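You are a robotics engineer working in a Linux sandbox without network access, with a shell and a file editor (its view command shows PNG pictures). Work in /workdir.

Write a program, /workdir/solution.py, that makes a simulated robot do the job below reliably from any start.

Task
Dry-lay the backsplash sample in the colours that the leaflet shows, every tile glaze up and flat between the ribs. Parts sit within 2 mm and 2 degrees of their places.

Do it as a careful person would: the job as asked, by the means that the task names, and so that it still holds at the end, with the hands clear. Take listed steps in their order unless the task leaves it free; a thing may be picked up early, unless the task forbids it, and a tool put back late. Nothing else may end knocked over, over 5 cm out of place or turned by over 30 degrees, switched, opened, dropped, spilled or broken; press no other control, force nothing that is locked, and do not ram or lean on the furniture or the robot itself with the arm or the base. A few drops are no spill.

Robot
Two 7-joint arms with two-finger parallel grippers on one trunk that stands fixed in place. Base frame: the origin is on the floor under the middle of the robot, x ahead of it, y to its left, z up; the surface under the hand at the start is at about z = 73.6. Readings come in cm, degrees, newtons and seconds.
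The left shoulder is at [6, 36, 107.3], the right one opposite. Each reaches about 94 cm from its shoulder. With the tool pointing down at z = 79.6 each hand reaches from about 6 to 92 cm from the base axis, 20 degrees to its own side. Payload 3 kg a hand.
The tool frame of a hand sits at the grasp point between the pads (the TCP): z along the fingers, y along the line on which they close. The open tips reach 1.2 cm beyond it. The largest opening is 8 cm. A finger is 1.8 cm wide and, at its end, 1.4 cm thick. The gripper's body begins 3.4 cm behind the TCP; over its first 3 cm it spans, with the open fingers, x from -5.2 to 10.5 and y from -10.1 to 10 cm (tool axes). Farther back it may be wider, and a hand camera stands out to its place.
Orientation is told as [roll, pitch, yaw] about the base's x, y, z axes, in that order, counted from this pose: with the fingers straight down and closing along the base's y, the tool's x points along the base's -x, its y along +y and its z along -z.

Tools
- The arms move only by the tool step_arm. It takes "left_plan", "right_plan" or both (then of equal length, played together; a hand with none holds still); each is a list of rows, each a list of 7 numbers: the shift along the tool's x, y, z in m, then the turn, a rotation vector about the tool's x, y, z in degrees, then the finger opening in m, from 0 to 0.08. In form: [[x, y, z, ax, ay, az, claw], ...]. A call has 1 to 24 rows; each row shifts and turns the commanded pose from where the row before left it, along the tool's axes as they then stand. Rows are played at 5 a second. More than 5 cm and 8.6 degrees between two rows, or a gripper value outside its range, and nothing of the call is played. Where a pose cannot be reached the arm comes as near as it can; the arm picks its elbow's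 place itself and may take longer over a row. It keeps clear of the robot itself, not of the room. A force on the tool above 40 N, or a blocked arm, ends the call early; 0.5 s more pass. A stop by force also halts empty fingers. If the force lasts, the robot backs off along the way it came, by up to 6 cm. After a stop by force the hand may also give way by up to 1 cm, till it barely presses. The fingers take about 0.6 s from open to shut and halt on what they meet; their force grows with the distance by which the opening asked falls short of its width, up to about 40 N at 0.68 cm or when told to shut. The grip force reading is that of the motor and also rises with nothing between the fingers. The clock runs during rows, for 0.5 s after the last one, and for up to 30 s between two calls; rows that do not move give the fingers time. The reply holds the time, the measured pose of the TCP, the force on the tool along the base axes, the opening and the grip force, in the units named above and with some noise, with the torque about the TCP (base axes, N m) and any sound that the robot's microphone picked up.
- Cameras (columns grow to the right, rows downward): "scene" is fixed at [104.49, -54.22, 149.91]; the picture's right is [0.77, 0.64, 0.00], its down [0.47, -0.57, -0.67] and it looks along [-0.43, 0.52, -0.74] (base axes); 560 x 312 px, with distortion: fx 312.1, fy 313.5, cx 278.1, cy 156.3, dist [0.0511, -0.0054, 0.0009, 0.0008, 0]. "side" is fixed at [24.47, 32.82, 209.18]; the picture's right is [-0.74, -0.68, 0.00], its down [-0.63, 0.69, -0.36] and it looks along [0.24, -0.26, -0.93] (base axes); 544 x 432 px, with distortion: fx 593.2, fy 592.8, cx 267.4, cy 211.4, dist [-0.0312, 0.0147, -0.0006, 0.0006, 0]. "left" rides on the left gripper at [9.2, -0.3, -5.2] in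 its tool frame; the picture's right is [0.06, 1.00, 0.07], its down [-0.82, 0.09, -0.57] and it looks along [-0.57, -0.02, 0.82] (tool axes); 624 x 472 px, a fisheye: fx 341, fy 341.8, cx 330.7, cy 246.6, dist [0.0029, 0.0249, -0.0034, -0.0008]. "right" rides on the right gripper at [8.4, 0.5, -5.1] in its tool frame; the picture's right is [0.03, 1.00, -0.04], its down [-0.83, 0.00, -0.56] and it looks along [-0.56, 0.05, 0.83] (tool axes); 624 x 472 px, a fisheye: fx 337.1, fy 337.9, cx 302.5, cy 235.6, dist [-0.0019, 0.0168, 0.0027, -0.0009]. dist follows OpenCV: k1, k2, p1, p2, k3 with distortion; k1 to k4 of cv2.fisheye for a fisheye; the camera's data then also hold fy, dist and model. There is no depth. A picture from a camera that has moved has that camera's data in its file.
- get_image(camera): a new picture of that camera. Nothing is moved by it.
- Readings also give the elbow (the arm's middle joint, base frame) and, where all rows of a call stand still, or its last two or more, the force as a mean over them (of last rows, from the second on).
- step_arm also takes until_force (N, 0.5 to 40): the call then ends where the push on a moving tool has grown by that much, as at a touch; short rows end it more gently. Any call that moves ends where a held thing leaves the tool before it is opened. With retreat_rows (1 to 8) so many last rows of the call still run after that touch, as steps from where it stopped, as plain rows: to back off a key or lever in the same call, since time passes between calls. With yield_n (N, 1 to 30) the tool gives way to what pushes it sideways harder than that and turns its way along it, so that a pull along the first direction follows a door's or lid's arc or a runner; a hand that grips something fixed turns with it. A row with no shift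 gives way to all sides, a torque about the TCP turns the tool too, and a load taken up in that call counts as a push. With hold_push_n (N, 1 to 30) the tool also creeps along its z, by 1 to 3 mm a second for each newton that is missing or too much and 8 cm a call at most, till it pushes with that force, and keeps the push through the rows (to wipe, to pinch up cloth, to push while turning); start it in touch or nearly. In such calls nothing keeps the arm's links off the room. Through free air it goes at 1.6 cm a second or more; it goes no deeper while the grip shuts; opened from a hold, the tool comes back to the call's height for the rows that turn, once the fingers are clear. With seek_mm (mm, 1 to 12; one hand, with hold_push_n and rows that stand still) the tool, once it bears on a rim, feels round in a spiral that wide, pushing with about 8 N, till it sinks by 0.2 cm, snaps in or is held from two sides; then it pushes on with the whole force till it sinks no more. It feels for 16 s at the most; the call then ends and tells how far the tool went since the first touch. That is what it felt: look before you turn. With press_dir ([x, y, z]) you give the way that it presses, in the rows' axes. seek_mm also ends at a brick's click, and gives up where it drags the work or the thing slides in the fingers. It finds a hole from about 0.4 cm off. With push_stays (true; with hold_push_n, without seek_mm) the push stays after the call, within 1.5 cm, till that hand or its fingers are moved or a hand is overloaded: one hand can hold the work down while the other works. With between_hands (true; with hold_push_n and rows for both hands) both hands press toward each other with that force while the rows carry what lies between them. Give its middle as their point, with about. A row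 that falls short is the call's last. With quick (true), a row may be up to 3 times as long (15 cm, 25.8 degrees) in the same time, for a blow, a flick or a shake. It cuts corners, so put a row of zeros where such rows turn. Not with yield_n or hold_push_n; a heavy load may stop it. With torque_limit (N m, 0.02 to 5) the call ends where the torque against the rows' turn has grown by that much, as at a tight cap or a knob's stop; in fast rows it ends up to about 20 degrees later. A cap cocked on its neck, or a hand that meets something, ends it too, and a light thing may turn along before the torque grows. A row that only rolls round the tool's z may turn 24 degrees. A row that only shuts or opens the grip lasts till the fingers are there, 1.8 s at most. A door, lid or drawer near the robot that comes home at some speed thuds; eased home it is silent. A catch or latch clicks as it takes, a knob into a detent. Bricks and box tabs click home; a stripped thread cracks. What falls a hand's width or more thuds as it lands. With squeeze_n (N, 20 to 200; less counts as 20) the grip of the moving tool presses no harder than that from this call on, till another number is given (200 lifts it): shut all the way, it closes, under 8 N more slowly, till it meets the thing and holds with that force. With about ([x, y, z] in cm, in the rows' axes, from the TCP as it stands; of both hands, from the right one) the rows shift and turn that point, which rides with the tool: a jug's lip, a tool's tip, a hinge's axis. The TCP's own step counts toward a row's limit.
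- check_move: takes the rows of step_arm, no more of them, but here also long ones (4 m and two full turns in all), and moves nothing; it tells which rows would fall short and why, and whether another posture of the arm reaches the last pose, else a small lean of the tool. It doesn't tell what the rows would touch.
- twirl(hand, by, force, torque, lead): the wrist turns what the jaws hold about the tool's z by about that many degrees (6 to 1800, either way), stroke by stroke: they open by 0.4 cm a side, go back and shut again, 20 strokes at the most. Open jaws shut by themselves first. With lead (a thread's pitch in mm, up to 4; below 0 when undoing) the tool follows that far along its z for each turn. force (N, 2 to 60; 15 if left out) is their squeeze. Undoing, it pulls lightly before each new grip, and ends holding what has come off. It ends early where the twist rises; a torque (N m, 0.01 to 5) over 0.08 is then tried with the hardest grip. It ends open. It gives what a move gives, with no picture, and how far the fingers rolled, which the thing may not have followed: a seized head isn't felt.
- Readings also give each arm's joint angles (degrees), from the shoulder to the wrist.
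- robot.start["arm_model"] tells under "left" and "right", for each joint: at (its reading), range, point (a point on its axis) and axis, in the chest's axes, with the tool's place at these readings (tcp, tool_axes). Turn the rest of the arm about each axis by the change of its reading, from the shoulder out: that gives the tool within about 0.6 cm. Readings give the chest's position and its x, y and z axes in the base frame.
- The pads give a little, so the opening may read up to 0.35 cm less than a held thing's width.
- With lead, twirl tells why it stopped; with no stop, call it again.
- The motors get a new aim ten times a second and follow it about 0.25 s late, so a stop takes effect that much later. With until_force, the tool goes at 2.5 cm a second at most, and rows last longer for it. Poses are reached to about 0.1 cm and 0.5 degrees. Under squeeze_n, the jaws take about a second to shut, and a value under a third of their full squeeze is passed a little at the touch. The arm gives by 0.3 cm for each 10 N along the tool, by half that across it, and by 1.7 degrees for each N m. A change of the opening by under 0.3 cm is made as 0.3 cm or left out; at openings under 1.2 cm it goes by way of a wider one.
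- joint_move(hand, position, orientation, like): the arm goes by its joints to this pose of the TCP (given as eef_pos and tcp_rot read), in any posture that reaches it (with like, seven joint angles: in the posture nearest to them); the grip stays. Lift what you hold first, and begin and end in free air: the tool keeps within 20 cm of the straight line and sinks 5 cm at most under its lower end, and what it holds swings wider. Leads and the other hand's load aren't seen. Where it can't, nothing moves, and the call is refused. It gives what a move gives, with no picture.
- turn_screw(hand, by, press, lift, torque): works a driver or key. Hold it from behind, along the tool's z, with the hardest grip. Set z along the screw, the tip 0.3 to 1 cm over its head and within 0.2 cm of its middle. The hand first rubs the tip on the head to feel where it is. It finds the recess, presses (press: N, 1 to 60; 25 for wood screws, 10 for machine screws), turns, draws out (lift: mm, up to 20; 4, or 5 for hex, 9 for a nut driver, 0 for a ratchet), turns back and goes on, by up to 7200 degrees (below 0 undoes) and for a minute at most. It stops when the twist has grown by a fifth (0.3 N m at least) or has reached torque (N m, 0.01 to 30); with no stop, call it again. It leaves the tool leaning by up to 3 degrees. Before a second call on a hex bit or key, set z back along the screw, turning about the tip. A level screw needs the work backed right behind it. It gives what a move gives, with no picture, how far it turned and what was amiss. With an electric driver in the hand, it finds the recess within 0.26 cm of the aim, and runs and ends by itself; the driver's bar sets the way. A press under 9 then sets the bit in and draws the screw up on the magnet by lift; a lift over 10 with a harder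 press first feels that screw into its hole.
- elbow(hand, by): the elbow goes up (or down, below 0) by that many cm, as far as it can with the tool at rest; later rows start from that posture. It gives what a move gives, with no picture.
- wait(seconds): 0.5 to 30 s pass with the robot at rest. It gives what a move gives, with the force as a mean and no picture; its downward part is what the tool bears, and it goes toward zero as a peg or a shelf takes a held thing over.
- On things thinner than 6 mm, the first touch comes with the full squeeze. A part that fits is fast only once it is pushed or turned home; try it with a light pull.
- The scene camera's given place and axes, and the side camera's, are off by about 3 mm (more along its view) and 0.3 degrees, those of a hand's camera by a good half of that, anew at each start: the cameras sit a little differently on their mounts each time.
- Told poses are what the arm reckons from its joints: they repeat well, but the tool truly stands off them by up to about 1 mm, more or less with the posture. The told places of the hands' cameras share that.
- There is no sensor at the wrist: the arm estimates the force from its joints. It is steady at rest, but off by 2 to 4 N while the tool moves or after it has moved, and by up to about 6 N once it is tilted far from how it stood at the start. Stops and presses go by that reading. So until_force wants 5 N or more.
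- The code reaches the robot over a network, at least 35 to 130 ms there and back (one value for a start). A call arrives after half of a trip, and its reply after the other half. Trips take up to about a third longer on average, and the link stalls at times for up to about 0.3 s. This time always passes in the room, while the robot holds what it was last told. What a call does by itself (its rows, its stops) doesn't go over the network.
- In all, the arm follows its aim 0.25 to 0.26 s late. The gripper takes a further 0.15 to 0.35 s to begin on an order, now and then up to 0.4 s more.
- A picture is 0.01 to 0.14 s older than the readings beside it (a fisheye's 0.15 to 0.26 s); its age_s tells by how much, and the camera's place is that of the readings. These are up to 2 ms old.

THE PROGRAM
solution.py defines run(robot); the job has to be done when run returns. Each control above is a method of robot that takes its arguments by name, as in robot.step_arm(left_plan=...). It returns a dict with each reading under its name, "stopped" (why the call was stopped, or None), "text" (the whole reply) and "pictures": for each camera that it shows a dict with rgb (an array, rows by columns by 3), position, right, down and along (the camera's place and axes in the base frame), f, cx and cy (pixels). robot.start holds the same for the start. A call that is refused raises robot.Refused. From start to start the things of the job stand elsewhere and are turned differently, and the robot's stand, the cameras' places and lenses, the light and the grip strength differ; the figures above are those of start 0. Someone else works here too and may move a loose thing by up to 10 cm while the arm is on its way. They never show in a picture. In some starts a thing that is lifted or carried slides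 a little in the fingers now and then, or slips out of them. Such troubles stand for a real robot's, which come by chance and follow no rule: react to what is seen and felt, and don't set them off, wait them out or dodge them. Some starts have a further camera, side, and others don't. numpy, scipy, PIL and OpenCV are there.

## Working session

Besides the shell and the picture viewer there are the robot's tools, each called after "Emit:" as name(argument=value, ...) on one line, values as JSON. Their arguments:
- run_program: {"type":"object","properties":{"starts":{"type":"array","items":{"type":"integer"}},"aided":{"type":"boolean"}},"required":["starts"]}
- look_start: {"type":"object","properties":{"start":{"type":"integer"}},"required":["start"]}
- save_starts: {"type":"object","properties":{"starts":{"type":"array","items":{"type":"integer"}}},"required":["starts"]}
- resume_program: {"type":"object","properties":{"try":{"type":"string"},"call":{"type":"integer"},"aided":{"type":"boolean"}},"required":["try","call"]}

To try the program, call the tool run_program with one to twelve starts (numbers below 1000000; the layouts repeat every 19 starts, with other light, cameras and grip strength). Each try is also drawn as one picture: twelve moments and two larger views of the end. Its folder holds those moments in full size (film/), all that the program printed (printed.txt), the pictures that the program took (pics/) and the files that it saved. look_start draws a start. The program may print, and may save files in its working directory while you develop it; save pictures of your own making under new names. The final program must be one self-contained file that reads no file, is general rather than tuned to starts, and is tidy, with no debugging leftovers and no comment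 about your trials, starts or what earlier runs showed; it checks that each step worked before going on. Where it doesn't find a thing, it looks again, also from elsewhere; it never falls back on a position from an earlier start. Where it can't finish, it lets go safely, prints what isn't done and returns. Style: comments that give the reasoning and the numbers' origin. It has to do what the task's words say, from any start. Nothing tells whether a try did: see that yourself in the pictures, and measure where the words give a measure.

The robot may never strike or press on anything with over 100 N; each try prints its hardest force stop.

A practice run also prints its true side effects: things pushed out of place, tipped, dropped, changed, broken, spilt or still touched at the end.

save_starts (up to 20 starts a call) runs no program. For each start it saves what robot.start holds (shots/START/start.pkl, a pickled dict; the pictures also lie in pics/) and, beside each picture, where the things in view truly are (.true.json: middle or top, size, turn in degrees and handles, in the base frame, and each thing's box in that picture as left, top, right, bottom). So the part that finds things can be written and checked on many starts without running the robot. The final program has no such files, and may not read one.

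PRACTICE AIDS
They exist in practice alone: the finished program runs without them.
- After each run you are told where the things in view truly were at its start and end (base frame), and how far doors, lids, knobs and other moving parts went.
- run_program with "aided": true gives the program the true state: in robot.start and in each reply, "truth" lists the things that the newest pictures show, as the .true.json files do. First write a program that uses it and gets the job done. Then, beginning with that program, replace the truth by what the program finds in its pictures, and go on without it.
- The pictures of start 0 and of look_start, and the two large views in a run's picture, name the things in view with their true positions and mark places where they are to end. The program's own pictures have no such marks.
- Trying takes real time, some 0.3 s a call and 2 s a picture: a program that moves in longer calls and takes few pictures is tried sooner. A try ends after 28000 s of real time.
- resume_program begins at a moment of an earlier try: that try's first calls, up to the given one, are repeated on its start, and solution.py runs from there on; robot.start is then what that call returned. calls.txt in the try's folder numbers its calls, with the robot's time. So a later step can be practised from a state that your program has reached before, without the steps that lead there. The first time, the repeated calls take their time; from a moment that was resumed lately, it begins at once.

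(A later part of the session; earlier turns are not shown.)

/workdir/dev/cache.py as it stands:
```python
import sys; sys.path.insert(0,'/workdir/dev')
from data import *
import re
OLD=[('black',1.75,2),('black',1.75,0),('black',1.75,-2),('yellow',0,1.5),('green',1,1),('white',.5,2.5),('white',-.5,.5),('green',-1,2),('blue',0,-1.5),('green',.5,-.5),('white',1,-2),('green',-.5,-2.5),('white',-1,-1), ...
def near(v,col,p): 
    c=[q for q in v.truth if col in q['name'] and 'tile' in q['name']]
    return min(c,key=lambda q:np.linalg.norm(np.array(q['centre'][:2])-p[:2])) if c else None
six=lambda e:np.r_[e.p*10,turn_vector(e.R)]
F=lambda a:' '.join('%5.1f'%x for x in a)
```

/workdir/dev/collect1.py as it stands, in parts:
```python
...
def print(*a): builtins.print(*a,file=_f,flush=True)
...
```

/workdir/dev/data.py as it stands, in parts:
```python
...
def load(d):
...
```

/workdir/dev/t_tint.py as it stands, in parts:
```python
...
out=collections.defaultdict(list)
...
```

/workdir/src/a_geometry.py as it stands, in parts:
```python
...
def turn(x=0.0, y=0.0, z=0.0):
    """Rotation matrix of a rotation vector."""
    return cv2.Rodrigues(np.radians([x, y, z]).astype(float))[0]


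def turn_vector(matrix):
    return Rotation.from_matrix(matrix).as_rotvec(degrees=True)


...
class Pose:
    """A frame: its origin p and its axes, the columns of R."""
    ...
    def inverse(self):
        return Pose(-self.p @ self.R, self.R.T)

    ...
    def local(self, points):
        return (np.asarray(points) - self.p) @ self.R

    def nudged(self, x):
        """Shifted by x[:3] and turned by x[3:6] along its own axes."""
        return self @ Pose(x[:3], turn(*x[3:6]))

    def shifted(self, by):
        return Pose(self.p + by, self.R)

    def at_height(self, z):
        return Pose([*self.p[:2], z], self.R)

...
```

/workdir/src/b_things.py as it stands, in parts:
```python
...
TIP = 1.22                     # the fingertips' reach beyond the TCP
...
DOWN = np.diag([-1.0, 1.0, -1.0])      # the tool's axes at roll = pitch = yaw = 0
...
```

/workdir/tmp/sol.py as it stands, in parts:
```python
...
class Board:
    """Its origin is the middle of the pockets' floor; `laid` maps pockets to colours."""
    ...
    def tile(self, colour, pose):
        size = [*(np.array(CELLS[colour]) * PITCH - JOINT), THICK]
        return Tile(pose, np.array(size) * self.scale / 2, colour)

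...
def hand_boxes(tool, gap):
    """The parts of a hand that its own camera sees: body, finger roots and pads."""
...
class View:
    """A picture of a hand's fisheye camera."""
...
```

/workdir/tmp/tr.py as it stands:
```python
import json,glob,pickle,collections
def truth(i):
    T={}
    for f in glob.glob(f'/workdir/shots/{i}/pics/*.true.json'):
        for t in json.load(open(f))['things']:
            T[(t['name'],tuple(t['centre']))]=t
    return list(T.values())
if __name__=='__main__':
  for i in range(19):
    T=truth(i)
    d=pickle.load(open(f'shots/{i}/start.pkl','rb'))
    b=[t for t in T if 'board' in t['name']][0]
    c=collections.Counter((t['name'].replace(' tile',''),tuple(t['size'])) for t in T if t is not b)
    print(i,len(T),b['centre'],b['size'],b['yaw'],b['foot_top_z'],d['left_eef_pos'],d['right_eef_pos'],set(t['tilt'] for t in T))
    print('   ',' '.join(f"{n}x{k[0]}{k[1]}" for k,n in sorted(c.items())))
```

```bash
cd /workdir && cat >> dev/cache.py <<'E'
sys.path.insert(0,'/workdir/tmp')
from tr import truth
SHOTS=sorted(map(int,os.listdir('/workdir/shots')))
def layout(st):
    T={}
    for s in SHOTS:
        if s%19==st%19:
            for q in truth(s): T[q['name'],round(q['centre'][0]),round(q['centre'][1])]=q
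    T=list(T.values())
    B=[q for q in T if 'ribbed' in q['name']][0]
    b=Board(Pose([*B['centre'][:2],B['foot_top_z'][1]-.5],turn(z=B['yaw']+90)),B['size'][0]/31.3,{})
    tiles=[b.tile(q['name'].split()[0],Pose(q['centre'],turn(z=q['yaw']))) for q in truth(st%19) if q['name'].endswith('tile')]
    return b,tiles
def start_views(st):
    d=pickle.load(open(f'/workdir/shots/{st}/start.pkl','rb')); out=[]
    for h in('left','right'):
        tool=Pose(d[h+'_eef_pos'],Rotation.from_euler('xyz',d[h+'_tcp_rot'],degrees=True).as_matrix()@DOWN)
        out.append(View(d['pictures'][h],np.zeros(6),hand_boxes(tool,8)))
    return out
E
python - <<'E'
s=open('/workdir/dev/t_tint.py').read().split('\n')
s=[l for l in s if not l.startswith(('    B=','    b=','    tiles='))]
s=[l+'; b,tiles=layout(st)' if l.startswith('    T=') else l for l in s]
open('/workdir/dev/t_tint.py','w').write('\n'.join(s))
E
python dev/t_tint.py
```

```text
Traceback (most recent call last):
  File "/workdir/dev/t_tint.py", line 7, in <module>
    T=truth(st); d=pickle.load(open(f'/workdir/shots/{st}/start.pkl','rb')); b,tiles=layout(st)
                                                                                     ~~~~~~^^^^
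  File "/workdir/dev/cache.py", line 19, in layout
    B=[q for q in T if 'ribbed' in q['name']][0]
      ~~~~~~~~~~~~~~~~~~~~~~~~~~~~~~~~~~~~~~~^^^
IndexError: list index out of range
```

```bash
cd /workdir && python - <<'E'
import pickle
s=open('dev/cache.py').read()
L=pickle.load(open('runs/006_start17/log.pkl','rb'))
B=[q for t,r in L for q in r.get('truth',[]) if 'ribbed' in q['name']][0]
s=s.replace("B=[q for q in T if 'ribbed' in q['name']][0]","B=([q for q in T if 'ribbed' in q['name']]+[%r])[0]"%B)
open('dev/cache.py','w').write(s)
E
python dev/t_tint.py
```

```text
plank 66 [4.58 4.67 4.83 5.09 5.15] [-0.12 -0.07 -0.    0.12  0.15] [0.02 0.09 0.17 0.26 0.28]
table 66 [-0.21 -0.17 -0.05  0.12  0.18] [0.02 0.02 0.09 0.17 0.19] [-0.01 -0.01  0.08  0.21  0.27]
board 66 [-0.06 -0.04 -0.    0.04  0.07] [-0.16 -0.16 -0.14 -0.12 -0.11] [-0.24 -0.22 -0.19 -0.15 -0.14]
black 175 [-1.18 -1.1  -0.87 -0.27  0.53] [-0.05 -0.04  0.03  0.09  0.12] [-0.17 -0.16 -0.11 -0.02  0.04]
green 173 [-0.63 -0.56 -0.42 -0.02  0.64] [-0.77 -0.66 -0.49 -0.13  0.  ] [-0.12 -0.01  0.08  0.13  0.17]
yellow 35 [-0.05 -0.04  0.16  0.44  0.77] [0.03 0.08 0.12 0.17 0.18] [-0.16  0.23  0.66  1.08  1.11]
white 188 [0.34 0.38 0.48 0.57 0.71] [-0.11 -0.1  -0.07 -0.04  0.01] [-0.21 -0.17 -0.15 -0.12 -0.11]
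red 103 [-0.62 -0.55 -0.39  0.26  0.71] [-0.01  0.2   0.71  0.9   1.02] [-0.2  -0.15 -0.02  0.17  0.35]
blue 38 [-0.46 -0.4  -0.26  0.08  0.57] [-0.44 -0.44 -0.28 -0.06  0.  ] [-0.91 -0.83 -0.72 -0.5  -0.2 ]
```

```bash
cd /workdir && sed -n 1,12p runs/006_start1/calls.txt | cut -c1-400; cat runs/006_start1/printed.txt | cut -c1-400; python - <<'E'
import pickle,os,numpy as np
for s in range(19):
    d=pickle.load(open(f'shots/{s}/start.pkl','rb')); print(s,d['left_eef_pos'],d['left_tcp_rot'],d['right_eef_pos'],d['right_tcp_rot'])
print(d.keys()); print(d['arm_model']['left'])
E
```

```text
1 1.6 s step_arm
2 1.7 s get_image
3 3.2 s step_arm
4 3.3 s get_image
5 5.5 s step_arm
6 7.2 s step_arm
7 7.3 s get_image
8 9.0 s step_arm
9 9.1 s get_image
10 11.1 s step_arm
11 11.1 s get_image
12 13.1 s step_arm
3 yellow left d 0.33 ([0.2, -0.1, 4.6], 0) ([-2.4, 26.9, 4.6], 0) ([-2.4, 26.8, 3.3], 0) ['stopped in row 3 (left hand): the held thing left the tool; the commanded pose is now the measured one', None, None] 0.0
4 green left d 0.32 ([0.1, 0.0, 1.4], 1) ([-0.0, 0.0, 1.4], 0) ([0.0, 0.0, 1.4], 0) [None, None, None] 4.61
5 white left d 0.26 ([0.0, -0.1, 1.5], 0) ([0.0, 0.0, 1.5], 1) ([0.0, -0.0, 1.5], 0) [None, None, None] 4.61
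6 white left d 0.21 ([0.1, -0.0, 4.6], 0) ([-5.0, 9.9, 3.4], 0) ([-5.0, 9.9, 2.3], 0) ['stopped in row 3 (left hand): the held thing left the tool; the commanded pose is now the measured one', None, None] 0.0
7 green right d 0.34 ([-0.0, -0.0, 1.5], 0) ([5.2, -2.5, 2.9], 0) ([5.0, -10.0, 2.2], 0) [None, 'stopped in row 6 (right hand): the held thing left the tool; the commanded pose is now the measured one', None] 0.0
8 blue right d 0.28 ([-0.0, 0.0, 1.5], 0) ([0.0, -0.0, 1.5], 0) ([0.0, -0.0, 1.5], 1) [None, None, 'stopped in row 1 (right hand): the force on the tool changed by as much as was asked; the commanded pose now l'] 4.58
9 green right d 0.27 ([0.0, -0.1, 1.5], 0) ([0.1, -0.0, 1.7], 9) ([0.0, 0.0, 1.7], 9) [None, None, 'stopped in row 1 (right hand): the force on the tool changed by as much as was asked; the commanded pose now l'] 4.59
10 white right d 0.3 ([-0.1, 0.0, 1.5], 1) ([0.0, 0.0, 1.5], 1) ([-0.0, 0.0, 1.5], 0) [None, None, None] 4.61
11 green right d 0.22 ([-0.0, 0.0, 1.6], 1) ([-0.0, 0.0, 1.5], 1) ([-0.0, -0.0, 1.6], 1) [None, None, 'stopped in row 1 (right hand): the force on the tool changed by as much as was asked; the commanded pose now l'] 4.61
12 white left d 0.28 ([-0.0, -0.0, 1.4], 1) ([-0.1, 0.0, 1.4], 9) ([-0.1, 0.0, 1.4], 9) [None, None, 'stopped in row 1 (left hand): the force on the tool changed by as much as was asked; the commanded pose now li'] 4.61
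13 red left d 0.23 ([0.0, 0.0, 1.5], 1) ([0.0, -0.0, 1.5], 0) ([0.0, -0.0, 1.5], 0) [None, None, None] 2.1
14 red right d 0.32 ([-0.0, -0.0, 1.5], 0) ([-0.0, -0.0, 1.5], 1) ([0.0, 0.0, 1.5], 0) [None, None, 'stopped in row 1 (right hand): the force on the tool changed by as much as was asked; the commanded pose now l'] 2.1
0 [65.03, 19.45, 102.43] [0.0, 0.0, 0.0] [57.71, -33.36, 108.85] [0.0, -0.1, 0.0]
1 [56.02, 25.49, 100.96] [-0.2, 0.1, 0.2] [56.9, -26.96, 101.35] [0.0, 0.0, 0.0]
2 [60.75, 30.87, 103.13] [0.0, 0.0, 0.0] [52.37, -22.65, 103.16] [0.0, 0.0, 0.0]
3 [57.58, 34.74, 106.9] [0.0, 0.1, 0.1] [56.03, -9.73, 107.44] [0.0, 0.0, 0.0]
4 [58.05, 12.77, 103.04] [0.0, 0.0, 0.0] [48.61, -38.02, 103.3] [0.0, 0.0, 0.0]
5 [65.18, 18.0, 98.93] [0.0, 0.0, -0.1] [59.11, -30.19, 103.69] [0.0, 0.0, 0.0]
6 [59.73, 16.08, 106.4] [0.0, 0.0, -0.1] [53.37, -26.83, 100.12] [0.0, -0.1, -0.1]
7 [63.63, 18.97, 106.07] [0.0, 0.0, 0.0] [50.28, -23.84, 108.41] [0.0, 0.0, 0.0]
8 [57.66, 25.51, 107.65] [0.0, 0.0, -0.1] [53.11, -18.83, 106.99] [0.0, 0.0, -0.1]
9 [49.76, 20.8, 100.59] [0.0, 0.0, -0.1] [54.95, -29.16, 110.0] [-0.2, -0.2, 0.2]
10 [65.27, 20.36, 108.43] [0.0, 0.0, 0.0] [49.31, -26.31, 101.69] [0.0, 0.1, 0.0]
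11 [50.68, 9.24, 104.27] [0.0, 0.0, 0.0] [43.96, -27.51, 106.21] [0.0, 0.0, 0.0]
12 [48.91, 23.11, 103.91] [0.0, 0.0, 0.0] [57.56, -31.09, 100.79] [0.0, 0.1, 0.0]
13 [53.9, 13.77, 110.02] [0.0, 0.0, 0.0] [51.47, -28.49, 107.89] [-0.1, -0.1, 0.1]
14 [59.46, 21.54, 99.62] [0.0, 0.1, 0.1] [50.79, -29.57, 104.53] [0.0, 0.0, 0.0]
15 [60.98, 33.66, 103.19] [0.0, 0.0, -0.1] [61.87, -20.59, 108.6] [0.0, 0.0, -0.1]
16 [54.59, 18.29, 99.69] [0.0, 0.0, 0.0] [57.53, -33.15, 109.09] [0.0, 0.0, 0.0]
17 [61.12, 31.65, 109.06] [0.0, 0.0, 0.1] [59.67, -27.81, 108.17] [0.0, -0.1, 0.1]
18 [62.1, 17.86, 101.74] [0.0, -0.1, 0.0] [44.17, -29.45, 103.84] [0.1, -0.1, -0.1]
dict_keys(['stopped', 'text', 'time_s', 'left_eef_pos', 'left_tcp_rot', 'left_ft_force', 'left_wrist_torque', 'left_finger_gap', 'left_finger_force', 'left_joint angles', 'left_elbow', 'right_eef_pos', 'right_tcp_rot', 'right_ft_force', 'right_wrist_torque', 'right_finger_gap', 'right_finger_force', 'right_joint angles', 'right_elbow', 'chest position', 'chest axes', 'pictures', 'arm_model'])
{'at': [11.7, 10.12, 6.5, 113.81, -1.41, 56.05, 18.86], 'range': [[-164.0, 164.0], [-99.0, 99.0], [-164.0, 164.0], [6.0, 174.0], [-164.0, 164.0], [-33.0, 179.0], [-209.0, 119.0]], 'point': [[6.0, 36.0, 0.0], [6.0, 36.0, 0.0], [11.44, 34.87, 31.11], [19.15, 32.32, 29.67], [53.73, 20.71, 15.12], [53.73, 20.71, 15.12], [62.08, 17.86, 4.43]], 'axis': [[0.0, 0.0, -1.0], [0.2029, 0.9792, 0.0], [-0.1721, 0.0356, -0.9844], [0.3107, 0.9503, -0.0199], [-0.7858, 0.2686, 0.5572], [0.3238, 0.9461, 0.0005], [-0.0016, 0.0, 1.0]], 'slides': [False, False, False, False, False, False, False], 'tcp': [62.09, 17.86, -5.57], 'tool_axes': [[-1.0, 0.0005, -0.0016], [0.0005, 1.0, 0.0], [0.0016, 0.0, -1.0]]}
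```

```bash
cd /workdir && python - <<'E'
import cv2,numpy as np
ims=[cv2.imread(f'shots/{s}/pics/000_scene.png') for s in (1,2,3,5,6,8,9,12,15)]
ims=[cv2.resize(i,(620,350)) for i in ims]
cv2.imwrite('tmp/a.png',np.vstack([np.hstack(ims[j:j+3]) for j in (0,3,6)]))
E
```

```text
(no output)
```

View /workdir/tmp/a.png

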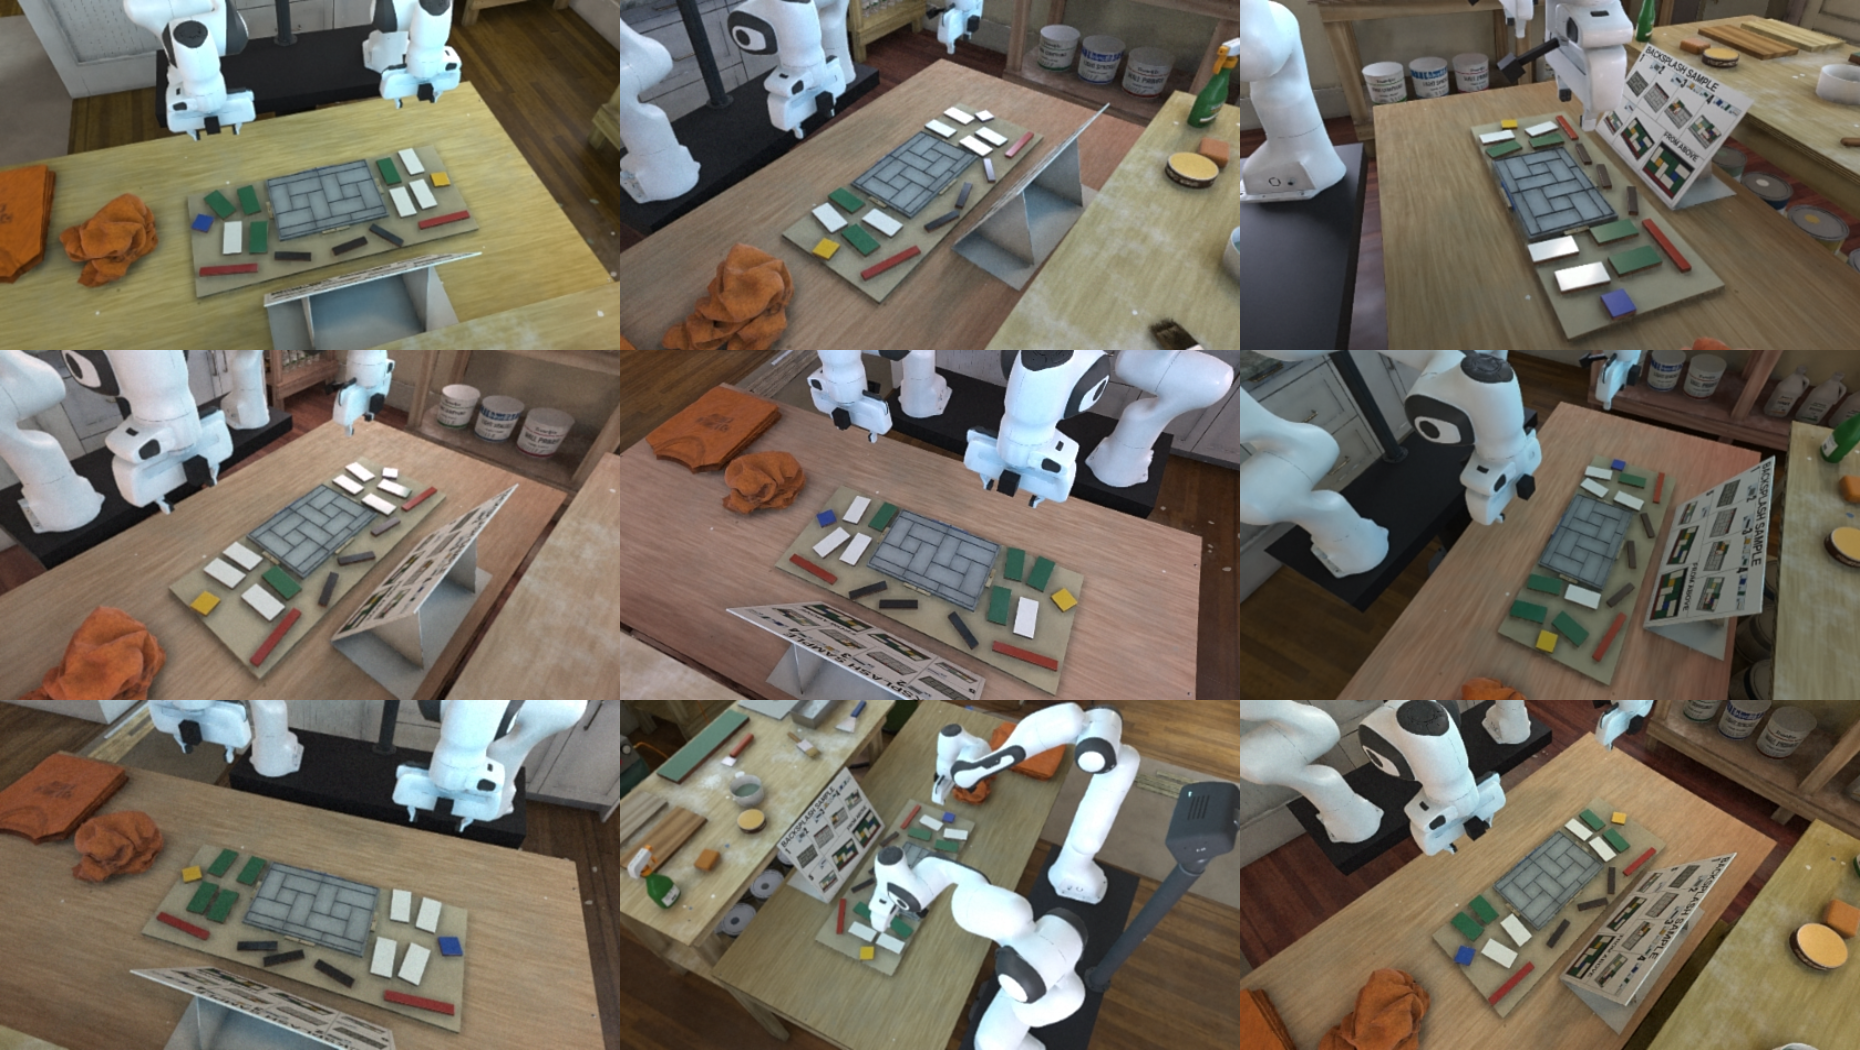

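```bash
cd /workdir && cat > src/e_arm.py <<'E'
# ----------------------------------------------------------------- the arms
class Setback(Exception):
    """A step did not work; the hand is made free and the step is planned anew."""


TOUCH = 6      # the lightest touch that stands out of the force reading's 2 to 4 N of error
GUARD = 9      # ends a move near things when it meets what it should not


class Arm:
    def __init__(self, robot, name):
        self.robot, self.name = robot, name
        self.side = 1 if name == 'left' else -1
        self.shoulder = np.add(robot.start['chest position'], robot.start['arm_model'][name]['point'][0])
        self.mount = np.zeros(6)       # error of the camera's told pose
        self.offset = np.zeros(3)      # makes both arms agree on where the board is
        self.read(robot.start)
        self.aim, self.opening = self.pose, min(self.gap, OPEN)

    def read(self, reply):
        angles = Rotation.from_euler('xyz', reply[self.name + '_tcp_rot'], degrees=True)
        self.pose = Pose(reply[self.name + '_eef_pos'] + self.offset, angles.as_matrix() @ DOWN)
        self.gap = reply[self.name + '_finger_gap']

    def heading(self, pose):
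        """The yaw, counted from the middle of the wrist's range so that turns stay inside it."""
        return (pose.yaw + 70 * self.side + 180) % 360 - 180

    def slack(self, pose):
        """How much farther than this pose the arm could stretch.

        By the arm model the wrist lies 20.7 cm behind the TCP and 8.8 cm off
        the tool's axis, and at most 71.9 cm from the shoulder.
        """
        if abs(self.heading(pose)) > 130:
            return -np.inf
        x, y, z = pose.local(self.shoulder)
        return 71.9 - np.hypot(np.hypot(x, y) - 8.8, z + 20.7)

    def way(self, start, goal, step):
        """Poses up to the goal, at most `step` cm and 8 degrees apart."""
        yaw = self.heading(goal) - self.heading(start)
        lean = turn_vector(start.R.T @ turn(z=-yaw) @ goal.R)
        shift = goal.p - start.p
        count = int(max(np.linalg.norm(shift) / step, (abs(yaw) + np.linalg.norm(lean)) / 8)) + 1
        return [Pose(start.p + t * shift, turn(z=t * yaw) @ start.R @ turn(*t * lean))
                for t in np.arange(1, count + 1) / count]

    def move(self, *goals, step=4.0, opening=None, rest=1, **options):
        """Go through the goals and stand for `rest` rows.  Returns why it was stopped, if it was."""
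        self.opening = self.opening if opening is None else opening
        poses = [self.aim]
        for goal in goals:
            poses += self.way(poses[-1], goal, step)
        rows = []
        for pose in poses[1:] + poses[-1:] * rest:
            change = self.aim.inverse() @ pose
            row = np.r_[change.p.round(2), turn_vector(change.R).round(1)]
            self.aim = self.aim.nudged(row)
            rows.append(np.r_[row[:3] / 100, row[3:], self.opening / 100].tolist())
        for first in range(0, len(rows), 24):
            reply = self.robot.step_arm(**{self.name + '_plan': rows[first:first + 24]}, **options)
            self.read(reply)
            if reply['stopped']:
                self.aim = self.pose
                return reply['stopped']
        return None

    def look(self):
        picture = self.robot.get_image(camera=self.name)['pictures'][self.name]
        view = View(picture, self.mount, hand_boxes(self.pose, self.gap))
        view.told = view.told.shifted(self.offset)
        return view


E
sed -i 's/^TIP = 1.22 .*/OPEN = 8.0\n&/' src/b_things.py
cat > dev/rec.py <<'E'


import pickle as _pk, builtins as _b
_f=open('detail.txt','w')
np.set_printoptions(precision=2,suppress=True,linewidth=200)
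def note(*a): _b.print(*a,file=_f,flush=True)
class Rec:
    def __init__(s,r): s.r=r; s.start=r.start; s.Refused=r.Refused; s.log=[('start',{},r.start)]; s.last=r.start
    def __getattr__(s,n):
        def call(**k):
            L=getattr(s.r,n)(**k); s.log.append((n,k,L)); s.last=L
            if n=='step_arm':
                h='left' if 'left_plan' in k else 'right'
                note('   ',len(s.log)-1,L['time_s'],h[0],len(k[h+'_plan']),{a:b for a,b in k.items() if 'plan' not in a},L[h+'_eef_pos'],L[h+'_tcp_rot'],'F',L[h+'_ft_force'],'g',L[h+'_finger_gap'],(L['stopped'] or '')[:90])
            else: note('   ',len(s.log)-1,n)
            return L
        return call
    def save(s):
        _pk.dump([(n,k,{a:(v if a!='pictures' else {c:dict(p) for c,p in v.items()}) for a,v in L.items()}) for n,k,L in s.log],open('log.pkl','wb'))
E
cat > dev/exp2.py <<'E'
def run(robot):
    R=Rec(robot)
    try: work(R)
    finally: R.save()
def work(R):
    A={h:Arm(R,h) for h in('left','right')}
    up=lambda p,yaw=0: Pose(p,turn(z=yaw)@DOWN)
    def mv(a,*g,**k):
        s=a.move(*g,**k); e=a.aim.inverse()@a.pose; note('err',e.p*10,turn_vector(e.R)); return s
    mv(A['right'],up((42,-46,100))); a=A['left']; mv(a,up((58,10,104)),rest=2); a.look(); T=R.last['truth']
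    B=[t for t in T if 'ribbed' in t['name']][0]
    b=Board(Pose([*B['centre'][:2],B['foot_top_z'][1]-.5],turn(z=B['yaw']+90)),B['size'][0]/31.3,{})
    def see(col,p,yaw=0):
        mv(a,a.aim.at_height(b.pose.p[2]+7),rest=2,opening=8); a.look()
        q=min([q for q in R.last['truth'] if col in q['name']],key=lambda q:np.linalg.norm(q['centre'][:2]-p[:2]))
        print('  ',col,q['centre'],q['yaw'],q['tilt'],[(t['centre'],t['yaw']) for t in R.last['truth'] if 'board' in t['name']])
        return b.tile(col,Pose(q['centre'],turn(z=(q['yaw']+135)%180-135)))
    def tiles(col): return sorted([b.tile(col,Pose(q['centre'],turn(z=(q['yaw']+135)%180-135))) for q in T if col in q['name']],key=lambda t:np.linalg.norm(t.pose.p-a.shoulder))
    def press(t,yaw,extra):
        top=up(t.pose.p+(t.half[2]+TIP)*UP,yaw)
        mv(a,a.aim.at_height(top.p[2]+5),top.shifted(5*UP),top.shifted(1*UP),opening=0)
        mv(a,top.shifted(-.6*UP),step=.15,rest=0,until_force=6); z=a.pose.p[2]-TIP-b.pose.p[2]
        mv(a,a.aim.shifted(-extra*UP),rest=2); print('touch %.2f'%z,'F',R.last['left_ft_force'])
    # drags on the plank
    t=min(tiles('green')+tiles('white'),key=lambda t:np.linalg.norm(t.pose.p-a.shoulder)); print(t.colour,t.pose.p,t.pose.yaw)
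    for extra,d,yaw in((.1,(-1.5,0,0),0),(.25,(1.5,0,0),0),(.4,(-1.5,0,0),-90)):
        press(t,t.pose.yaw+yaw,extra); s=mv(a,a.aim.shifted(t.pose.R@d),step=.3); print('drag',extra,d,R.last['left_ft_force'],s); mv(a,a.aim.shifted(UP)); t=see(t.colour,t.pose.p)
    # hung tiles
    def carry(t,seat,drop):
        G=Pose([0,0,t.half[2]+TIP-.3],DOWN); g=t.pose@G; p=seat@G; z=b.pose.p[2]+4.5
        mv(a,g.at_height(z),g.shifted(.8*UP),opening=2*t.half[1]+.3); mv(a,g,until_force=9); mv(a,opening=0)
        mv(a,g.at_height(z),p.at_height(z),p.shifted(UP),step=2); s=mv(a,p.shifted(drop*UP),step=.15,until_force=6,rest=0); print('set',bool(s),round(a.pose.p[2]-p.p[2],2),a.gap)
        mv(a,opening=2*t.half[1]+.6)
    near=sorted(tiles('green')+tiles('white'),key=lambda t:np.linalg.norm(t.pose.p-a.shoulder))
    for t,pk,off,extra in((t,POCKETS[5],(0,.22),.25),(near[1],POCKETS[4],(.25,0),.25),(near[2],POCKETS[6],(-.25,-.2),.15)):
        seat=b.seat(pk)@Pose(R=turn(z=-2*pk[4])); carry(t,seat@Pose([*off,0]),.3); print('seat',seat.p,off); t=see(t.colour,seat.p)
        press(t,seat.yaw,extra); c=a.aim
        for d in((0,.2),(.2,0),(0,-.2),(-.2,0),(0,0)):
            mv(a,c.shifted(seat.R@[*d,0]),step=.2,rest=2); print(d,'z %.2f'%(a.pose.p[2]-TIP-b.pose.p[2]),R.last['left_ft_force'],end=';')
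        print(); mv(a,a.aim.shifted(UP)); t=see(t.colour,seat.p); press(t,seat.yaw,0); mv(a,a.aim.shifted(5*UP))
    # leaned grasps
    for t,(rx,ry),depth,ox,spot in((tiles('red')[0],(12,0),.6,0,(-18,14)),(tiles('black')[0],(20,0),.6,0,(-18,0)),(tiles('black')[1],(12,-20),.5,-1.5,(-24,6))):
        best=max([t.pose@Pose([ox,0,t.half[2]-depth],turn(x=s*rx)@turn(y=ry)@DOWN)@Pose([0,0,-TIP]) for s in(1,-1)],key=a.slack); z=b.pose.p[2]+5
        pre=best.nudged([0,0,-2,0,0,0]); print(t.colour,t.pose.p,'slack %.1f'%a.slack(best))
        mv(a,a.aim.at_height(z),pre.at_height(z).shifted([-8,0,0]),pre.at_height(z),pre,opening=2*t.half[1]+1); s=mv(a,best,until_force=9); mv(a,opening=0); print('shut',s,a.gap,R.last['left_ft_force'])
        mv(a,a.aim.at_height(z),step=1,rest=2); a.look(); q=min([q for q in R.last['truth'] if t.colour in q['name']],key=lambda q:np.linalg.norm(q['centre']-a.pose.p))
        print('held',a.gap,a.pose.local(q['centre']),best.local(t.pose.p),q['tilt'])
        p=b.pose@Pose([*spot,-2.35+t.half[2]],turn(z=-90))@Pose([ox,0,t.half[2]-depth],turn(y=ry)@DOWN)@Pose([0,0,-TIP])
        s=mv(a,a.aim.shifted([-8,0,0]),p.at_height(z),p.shifted(UP),step=2,rest=2); a.look(); q=min([q for q in R.last['truth'] if t.colour in q['name']],key=lambda q:np.linalg.norm(q['centre']-a.pose.p))
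        print('over',s,a.gap,a.pose.local(q['centre']),q['tilt'])
        s=mv(a,p.shifted(-.5*UP),step=.15,until_force=6,rest=0); print(bool(s),a.pose.p[2]-p.p[2]); mv(a,opening=2*t.half[1]+1); see(t.colour,p.p)
E
cat src/[a-z]_*.py dev/rec.py dev/exp2.py > solution.py; python -c "import ast;ast.parse(open('solution.py').read())"
```

```text
(no output)
```

Emit:
run_program(starts=[0,10], aided=true)

```text
start 0: the program ran to its end; ended at 205 s after 129 calls; force stops 0; side effects: none; picture: runs/007_start0/film.png
truly, at the start (base frame, cm): black border tile middle [78.5, -11.1, 75.3], turned -96.0 degrees; black border tile middle [77.1, 1.0, 75.3], turned -83.0 degrees; black border tile middle [79.1, 14.2, 75.3], turned -95.0 degrees; green oblong tile middle [70.5, 20.6, 75.3], turned -177.0 degrees; white oblong tile middle [71.1, -28.2, 75.3], turned -177.0 degrees; yellow square tile middle [63.1, 36.2, 75.3], turned 90.0 degrees; white oblong tile middle [56.8, -30.8, 75.3], turned 173.0 degrees; green oblong tile middle [58.0, 21.8, 75.3], turned -170.0 degrees; white oblong tile middle [57.2, 30.2, 75.3], turned 175.0 degrees; green oblong tile middle [70.2, 28.9, 75.3], turned 18.0 degrees; blue square tile middle [65.1, -36.0, 75.3], turned -12.0 degrees; green oblong tile middle [57.0, -23.5, 75.3], turned -172.0 degrees; white oblong tile middle [69.1, -21.6, 75.3], turned 176.0 degrees; red border tile middle [79.6, -28.1, 75.3], turned 95.0 degrees; red border tile middle [78.9, 30.4, 75.3], turned 91.0 degrees; ribbed backer board middle [63.1, -0.2, 75.6], turned -89.0 degrees
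truly, at the end (base frame, cm): black border tile middle [78.6, -11.1, 75.3], turned -96.0 degrees; black border tile middle [77.1, 1.0, 75.3], turned -83.0 degrees; black border tile middle [79.2, 14.2, 75.3], turned -94.0 degrees; green oblong tile middle [70.5, 20.6, 75.3], turned -177.0 degrees; white oblong tile middle [71.1, -28.2, 75.3], turned -177.0 degrees; yellow square tile middle [63.1, 36.2, 75.3], turned 90.0 degrees; white oblong tile middle [56.8, -30.8, 75.3], turned 173.0 degrees; green oblong tile middle [65.9, 12.6, 76.8], turned -179.0 degrees; white oblong tile middle [60.6, 2.2, 76.6], turned -179.0 degrees; green oblong tile middle [57.8, 10.0, 76.6], turned -89.0 degrees; blue square tile middle [65.1, -36.0, 75.3], turned -12.0 degrees; green oblong tile middle [57.0, -23.5, 75.3], turned -172.0 degrees; white oblong tile middle [69.1, -21.6, 75.3], turned 176.0 degrees; red border tile middle [79.6, -28.1, 75.3], turned 95.0 degrees; red border tile middle [44.9, 13.5, 74.2], turned 91.0 degrees; ribbed backer board middle [63.1, -0.3, 75.6], turned -89.0 degrees
 [-1.9, 1.3, 6.7] None
   white [57.2, 30.2, 75.3] 175.0 0 [([63.1, -0.2, 75.6], -89.0)]
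touch -0.06 F [-2.0, 1.7, 10.8]
drag 0.4 (-1.5, 0, 0) [0.3, 1.7, 9.9] None
   white [55.7, 30.3, 75.3] 174.0 0 [([63.1, -0.2, 75.6], -89.0)]
set False 0.46 4.78
seat [60.47  2.34 76.6 ] (0, 0.22)
   white [60.5, 2.2, 76.6] -179.0 0 [([63.1, -0.2, 75.6], -89.0)]
touch 1.20 F [-2.2, 3.5, 7.2]
(0, 0.2) z 1.20 [-0.5, -0.2, 5.9];(0.2, 0) z 1.19 [-6.3, 4.1, 8.0];(0, -0.2) z 1.19 [-1.7, 5.9, 7.1];(-0.2, 0) z 1.19 [1.7, 1.4, 5.6];(0, 0) z 1.21 [-2.7, 1.3, 7.1];
   white [60.5, 2.2, 76.6] -179.0 0 [([63.1, -0.3, 75.6], -89.0)]
touch 1.21 F [1.1, 1.7, 1.1]
set False 0.49 4.78
seat [65.46 12.78 76.6 ] (0.25, 0)
   green [65.8, 12.7, 76.8] -178.0 3 [([63.1, -0.3, 75.6], -89.0)]
touch 1.50 F [-0.5, 2.3, 6.3]
(0, 0.2) z 1.49 [-0.2, -2.2, 5.4];(0.2, 0) z 1.51 [-2.3, 2.0, 6.8];(0, -0.2) z 1.51 [0.7, 2.9, 6.0];(-0.2, 0) z 1.48 [2.7, 0.8, 6.7];(0, 0) z 1.51 [-0.9, 0.8, 6.3];
   green [65.8, 12.7, 76.8] -179.0 3 [([63.1, -0.3, 75.6], -89.0)]
touch 1.50 F [0.2, 0.6, 1.8]
set False 0.38 4.78
seat [57.74 10.06 76.6 ] (-0.25, -0.2)
   green [57.8, 10.0, 76.6] -89.0 0 [([63.1, -0.3, 75.6], -89.0)]
touch 1.21 F [0.6, 2.9, 2.7]
(0, 0.2) z 1.19 [-4.1, 3.0, 5.7];(0.2, 0) z 1.19 [-0.2, 4.8, 5.2];(0, -0.2) z 1.20 [3.3, 0.7, 3.4];(-0.2, 0) z 1.21 [0.6, -1.7, 3.5];(0, 0) z 1.21 [1.9, 1.4, 3.6];
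   green [57.8, 10.0, 76.6] -89.0 0 [([63.1, -0.3, 75.6], -89.0)]
touch 1.21 F [0.5, 1.2, 0.2]
red [78.9 30.4 75.3] slack 10.7
shut None 2.26 [-1.8, 0.9, 4.7]
held 2.26 [-0.02  0.01  1.25] [-0.    0.    1.22] 0
over None 2.26 [ 0.   -0.02  1.19] 12
True 0.13958466453672713
   red [44.9, 13.5, 74.2] 91.0 0 [([63.1, -0.3, 75.6], -89.0)]
black [79.1 14.2 75.3] slack 9.6
shut stopped in row 1 (left hand): the force on the tool changed by as much as was asked; the commanded pose now lies on the row's line, as far along as the tool got 0.0 [1.2, 0.7, 2.4]
held 0.0 [-0.12 -1.04  5.64] [-0.    0.    1.22] 0
over None 0.0 [ 0.93 31.99  1.  ] 0
True -0.66041533546327
   black [77.1, 1.0, 75.3] -83.0 0 [([63.1, -0.3, 75.6], -89.0)]
black [77.1  1.  75.3] slack 7.6
shut stopped in row 1 (left hand): the force on the tool changed by as much as was asked; the commanded pose now lies on the row's line, as far along as the tool got 0.0 [1.3, 0.8, 1.4]
held 0.0 [-0.34 -0.65  6.17] [-1.38 -0.02  1.82] 0
over None 0.0 [-6.05 38.07  3.65] 0
True -0.4768403328220643
   black [77.1, 1.0, 75.3] -83.0 0 [([63.1, -0.3, 75.6], -89.0)]

start 10: the program crashed; ended at 4 s after 3 calls; force stops 0; side effects: none; picture: runs/007_start10/film.png
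truly, at the start (base frame, cm): black border tile middle [77.4, -10.1, 76.0], turned 118.0 degrees; black border tile middle [77.7, 3.6, 76.0], turned -111.0 degrees; black border tile middle [79.6, 18.6, 76.0], turned -75.0 degrees; green oblong tile middle [55.5, -23.2, 76.0], turned 179.0 degrees; white oblong tile middle [70.2, 25.4, 76.0], turned 173.0 degrees; yellow square tile middle [64.7, 41.0, 76.0], turned 11.0 degrees; white oblong tile middle [68.0, -21.5, 76.0], turned -171.0 degrees; green oblong tile middle [57.6, 25.2, 76.0], turned 172.0 degrees; white oblong tile middle [66.9, -15.5, 76.0], turned -170.0 degrees; green oblong tile middle [68.4, 32.9, 76.0], turned -173.0 degrees; blue square tile middle [57.2, -29.4, 76.0], turned -176.0 degrees; green oblong tile middle [56.7, 33.3, 76.0], turned 179.0 degrees; white oblong tile middle [55.0, -15.6, 76.0], turned 168.0 degrees; red border tile middle [78.2, -24.8, 76.0], turned 69.0 degrees; red border tile middle [80.0, 32.5, 76.0], turned 99.0 degrees; orange crew t-shirt middle [59.9, -51.7, 78.6], its own corners (two of the hem, then the upper outer ends) [[50.6, -52.3, 74.6], [61.0, -50.0, 74.4], [51.6, -64.5, 75.5], [53.2, -45.6, 74.4]], the middle of its top edge [70.9, -55.2, 74.7], 12% lying open
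truly, at the end (base frame, cm): black border tile middle [77.4, -10.1, 76.0], turned 118.0 degrees; black border tile middle [77.7, 3.6, 76.0], turned -111.0 degrees; black border tile middle [79.6, 18.6, 76.0], turned -75.0 degrees; green oblong tile middle [55.5, -23.2, 76.0], turned 179.0 degrees; white oblong tile middle [70.2, 25.4, 76.0], turned 173.0 degrees; yellow square tile middle [64.7, 41.0, 76.0], turned 11.0 degrees; white oblong tile middle [68.0, -21.5, 76.0], turned -171.0 degrees; green oblong tile middle [57.6, 25.2, 76.0], turned 172.0 degrees; white oblong tile middle [66.9, -15.5, 76.0], turned -170.0 degrees; green oblong tile middle [68.4, 32.9, 76.0], turned -173.0 degrees; blue square tile middle [57.2, -29.4, 76.0], turned -176.0 degrees; green oblong tile middle [56.7, 33.3, 76.0], turned 179.0 degrees; white oblong tile middle [55.0, -15.6, 76.0], turned 168.0 degrees; red border tile middle [78.2, -24.8, 76.0], turned 69.0 degrees; red border tile middle [80.0, 32.5, 76.0], turned 99.0 degrees; orange crew t-shirt middle [59.9, -51.7, 78.6], its own corners (two of the hem, then the upper outer ends) [[50.6, -52.3, 74.6], [61.0, -50.0, 74.4], [51.6, -64.5, 75.5], [53.2, -45.6, 74.4]], the middle of its top edge [70.9, -55.2, 74.7], 12% lying open
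Traceback (most recent call last):
  File "solution.py", line 532, in run
    try: work(R)
         ~~~~^^^
  File "solution.py", line 540, in work
    B=[t for t in T if 'ribbed' in t['name']][0]
      ~~~~~~~~~~~~~~~~~~~~~~~~~~~~~~~~~~~~~~~^^^
IndexError: list index out of range
```

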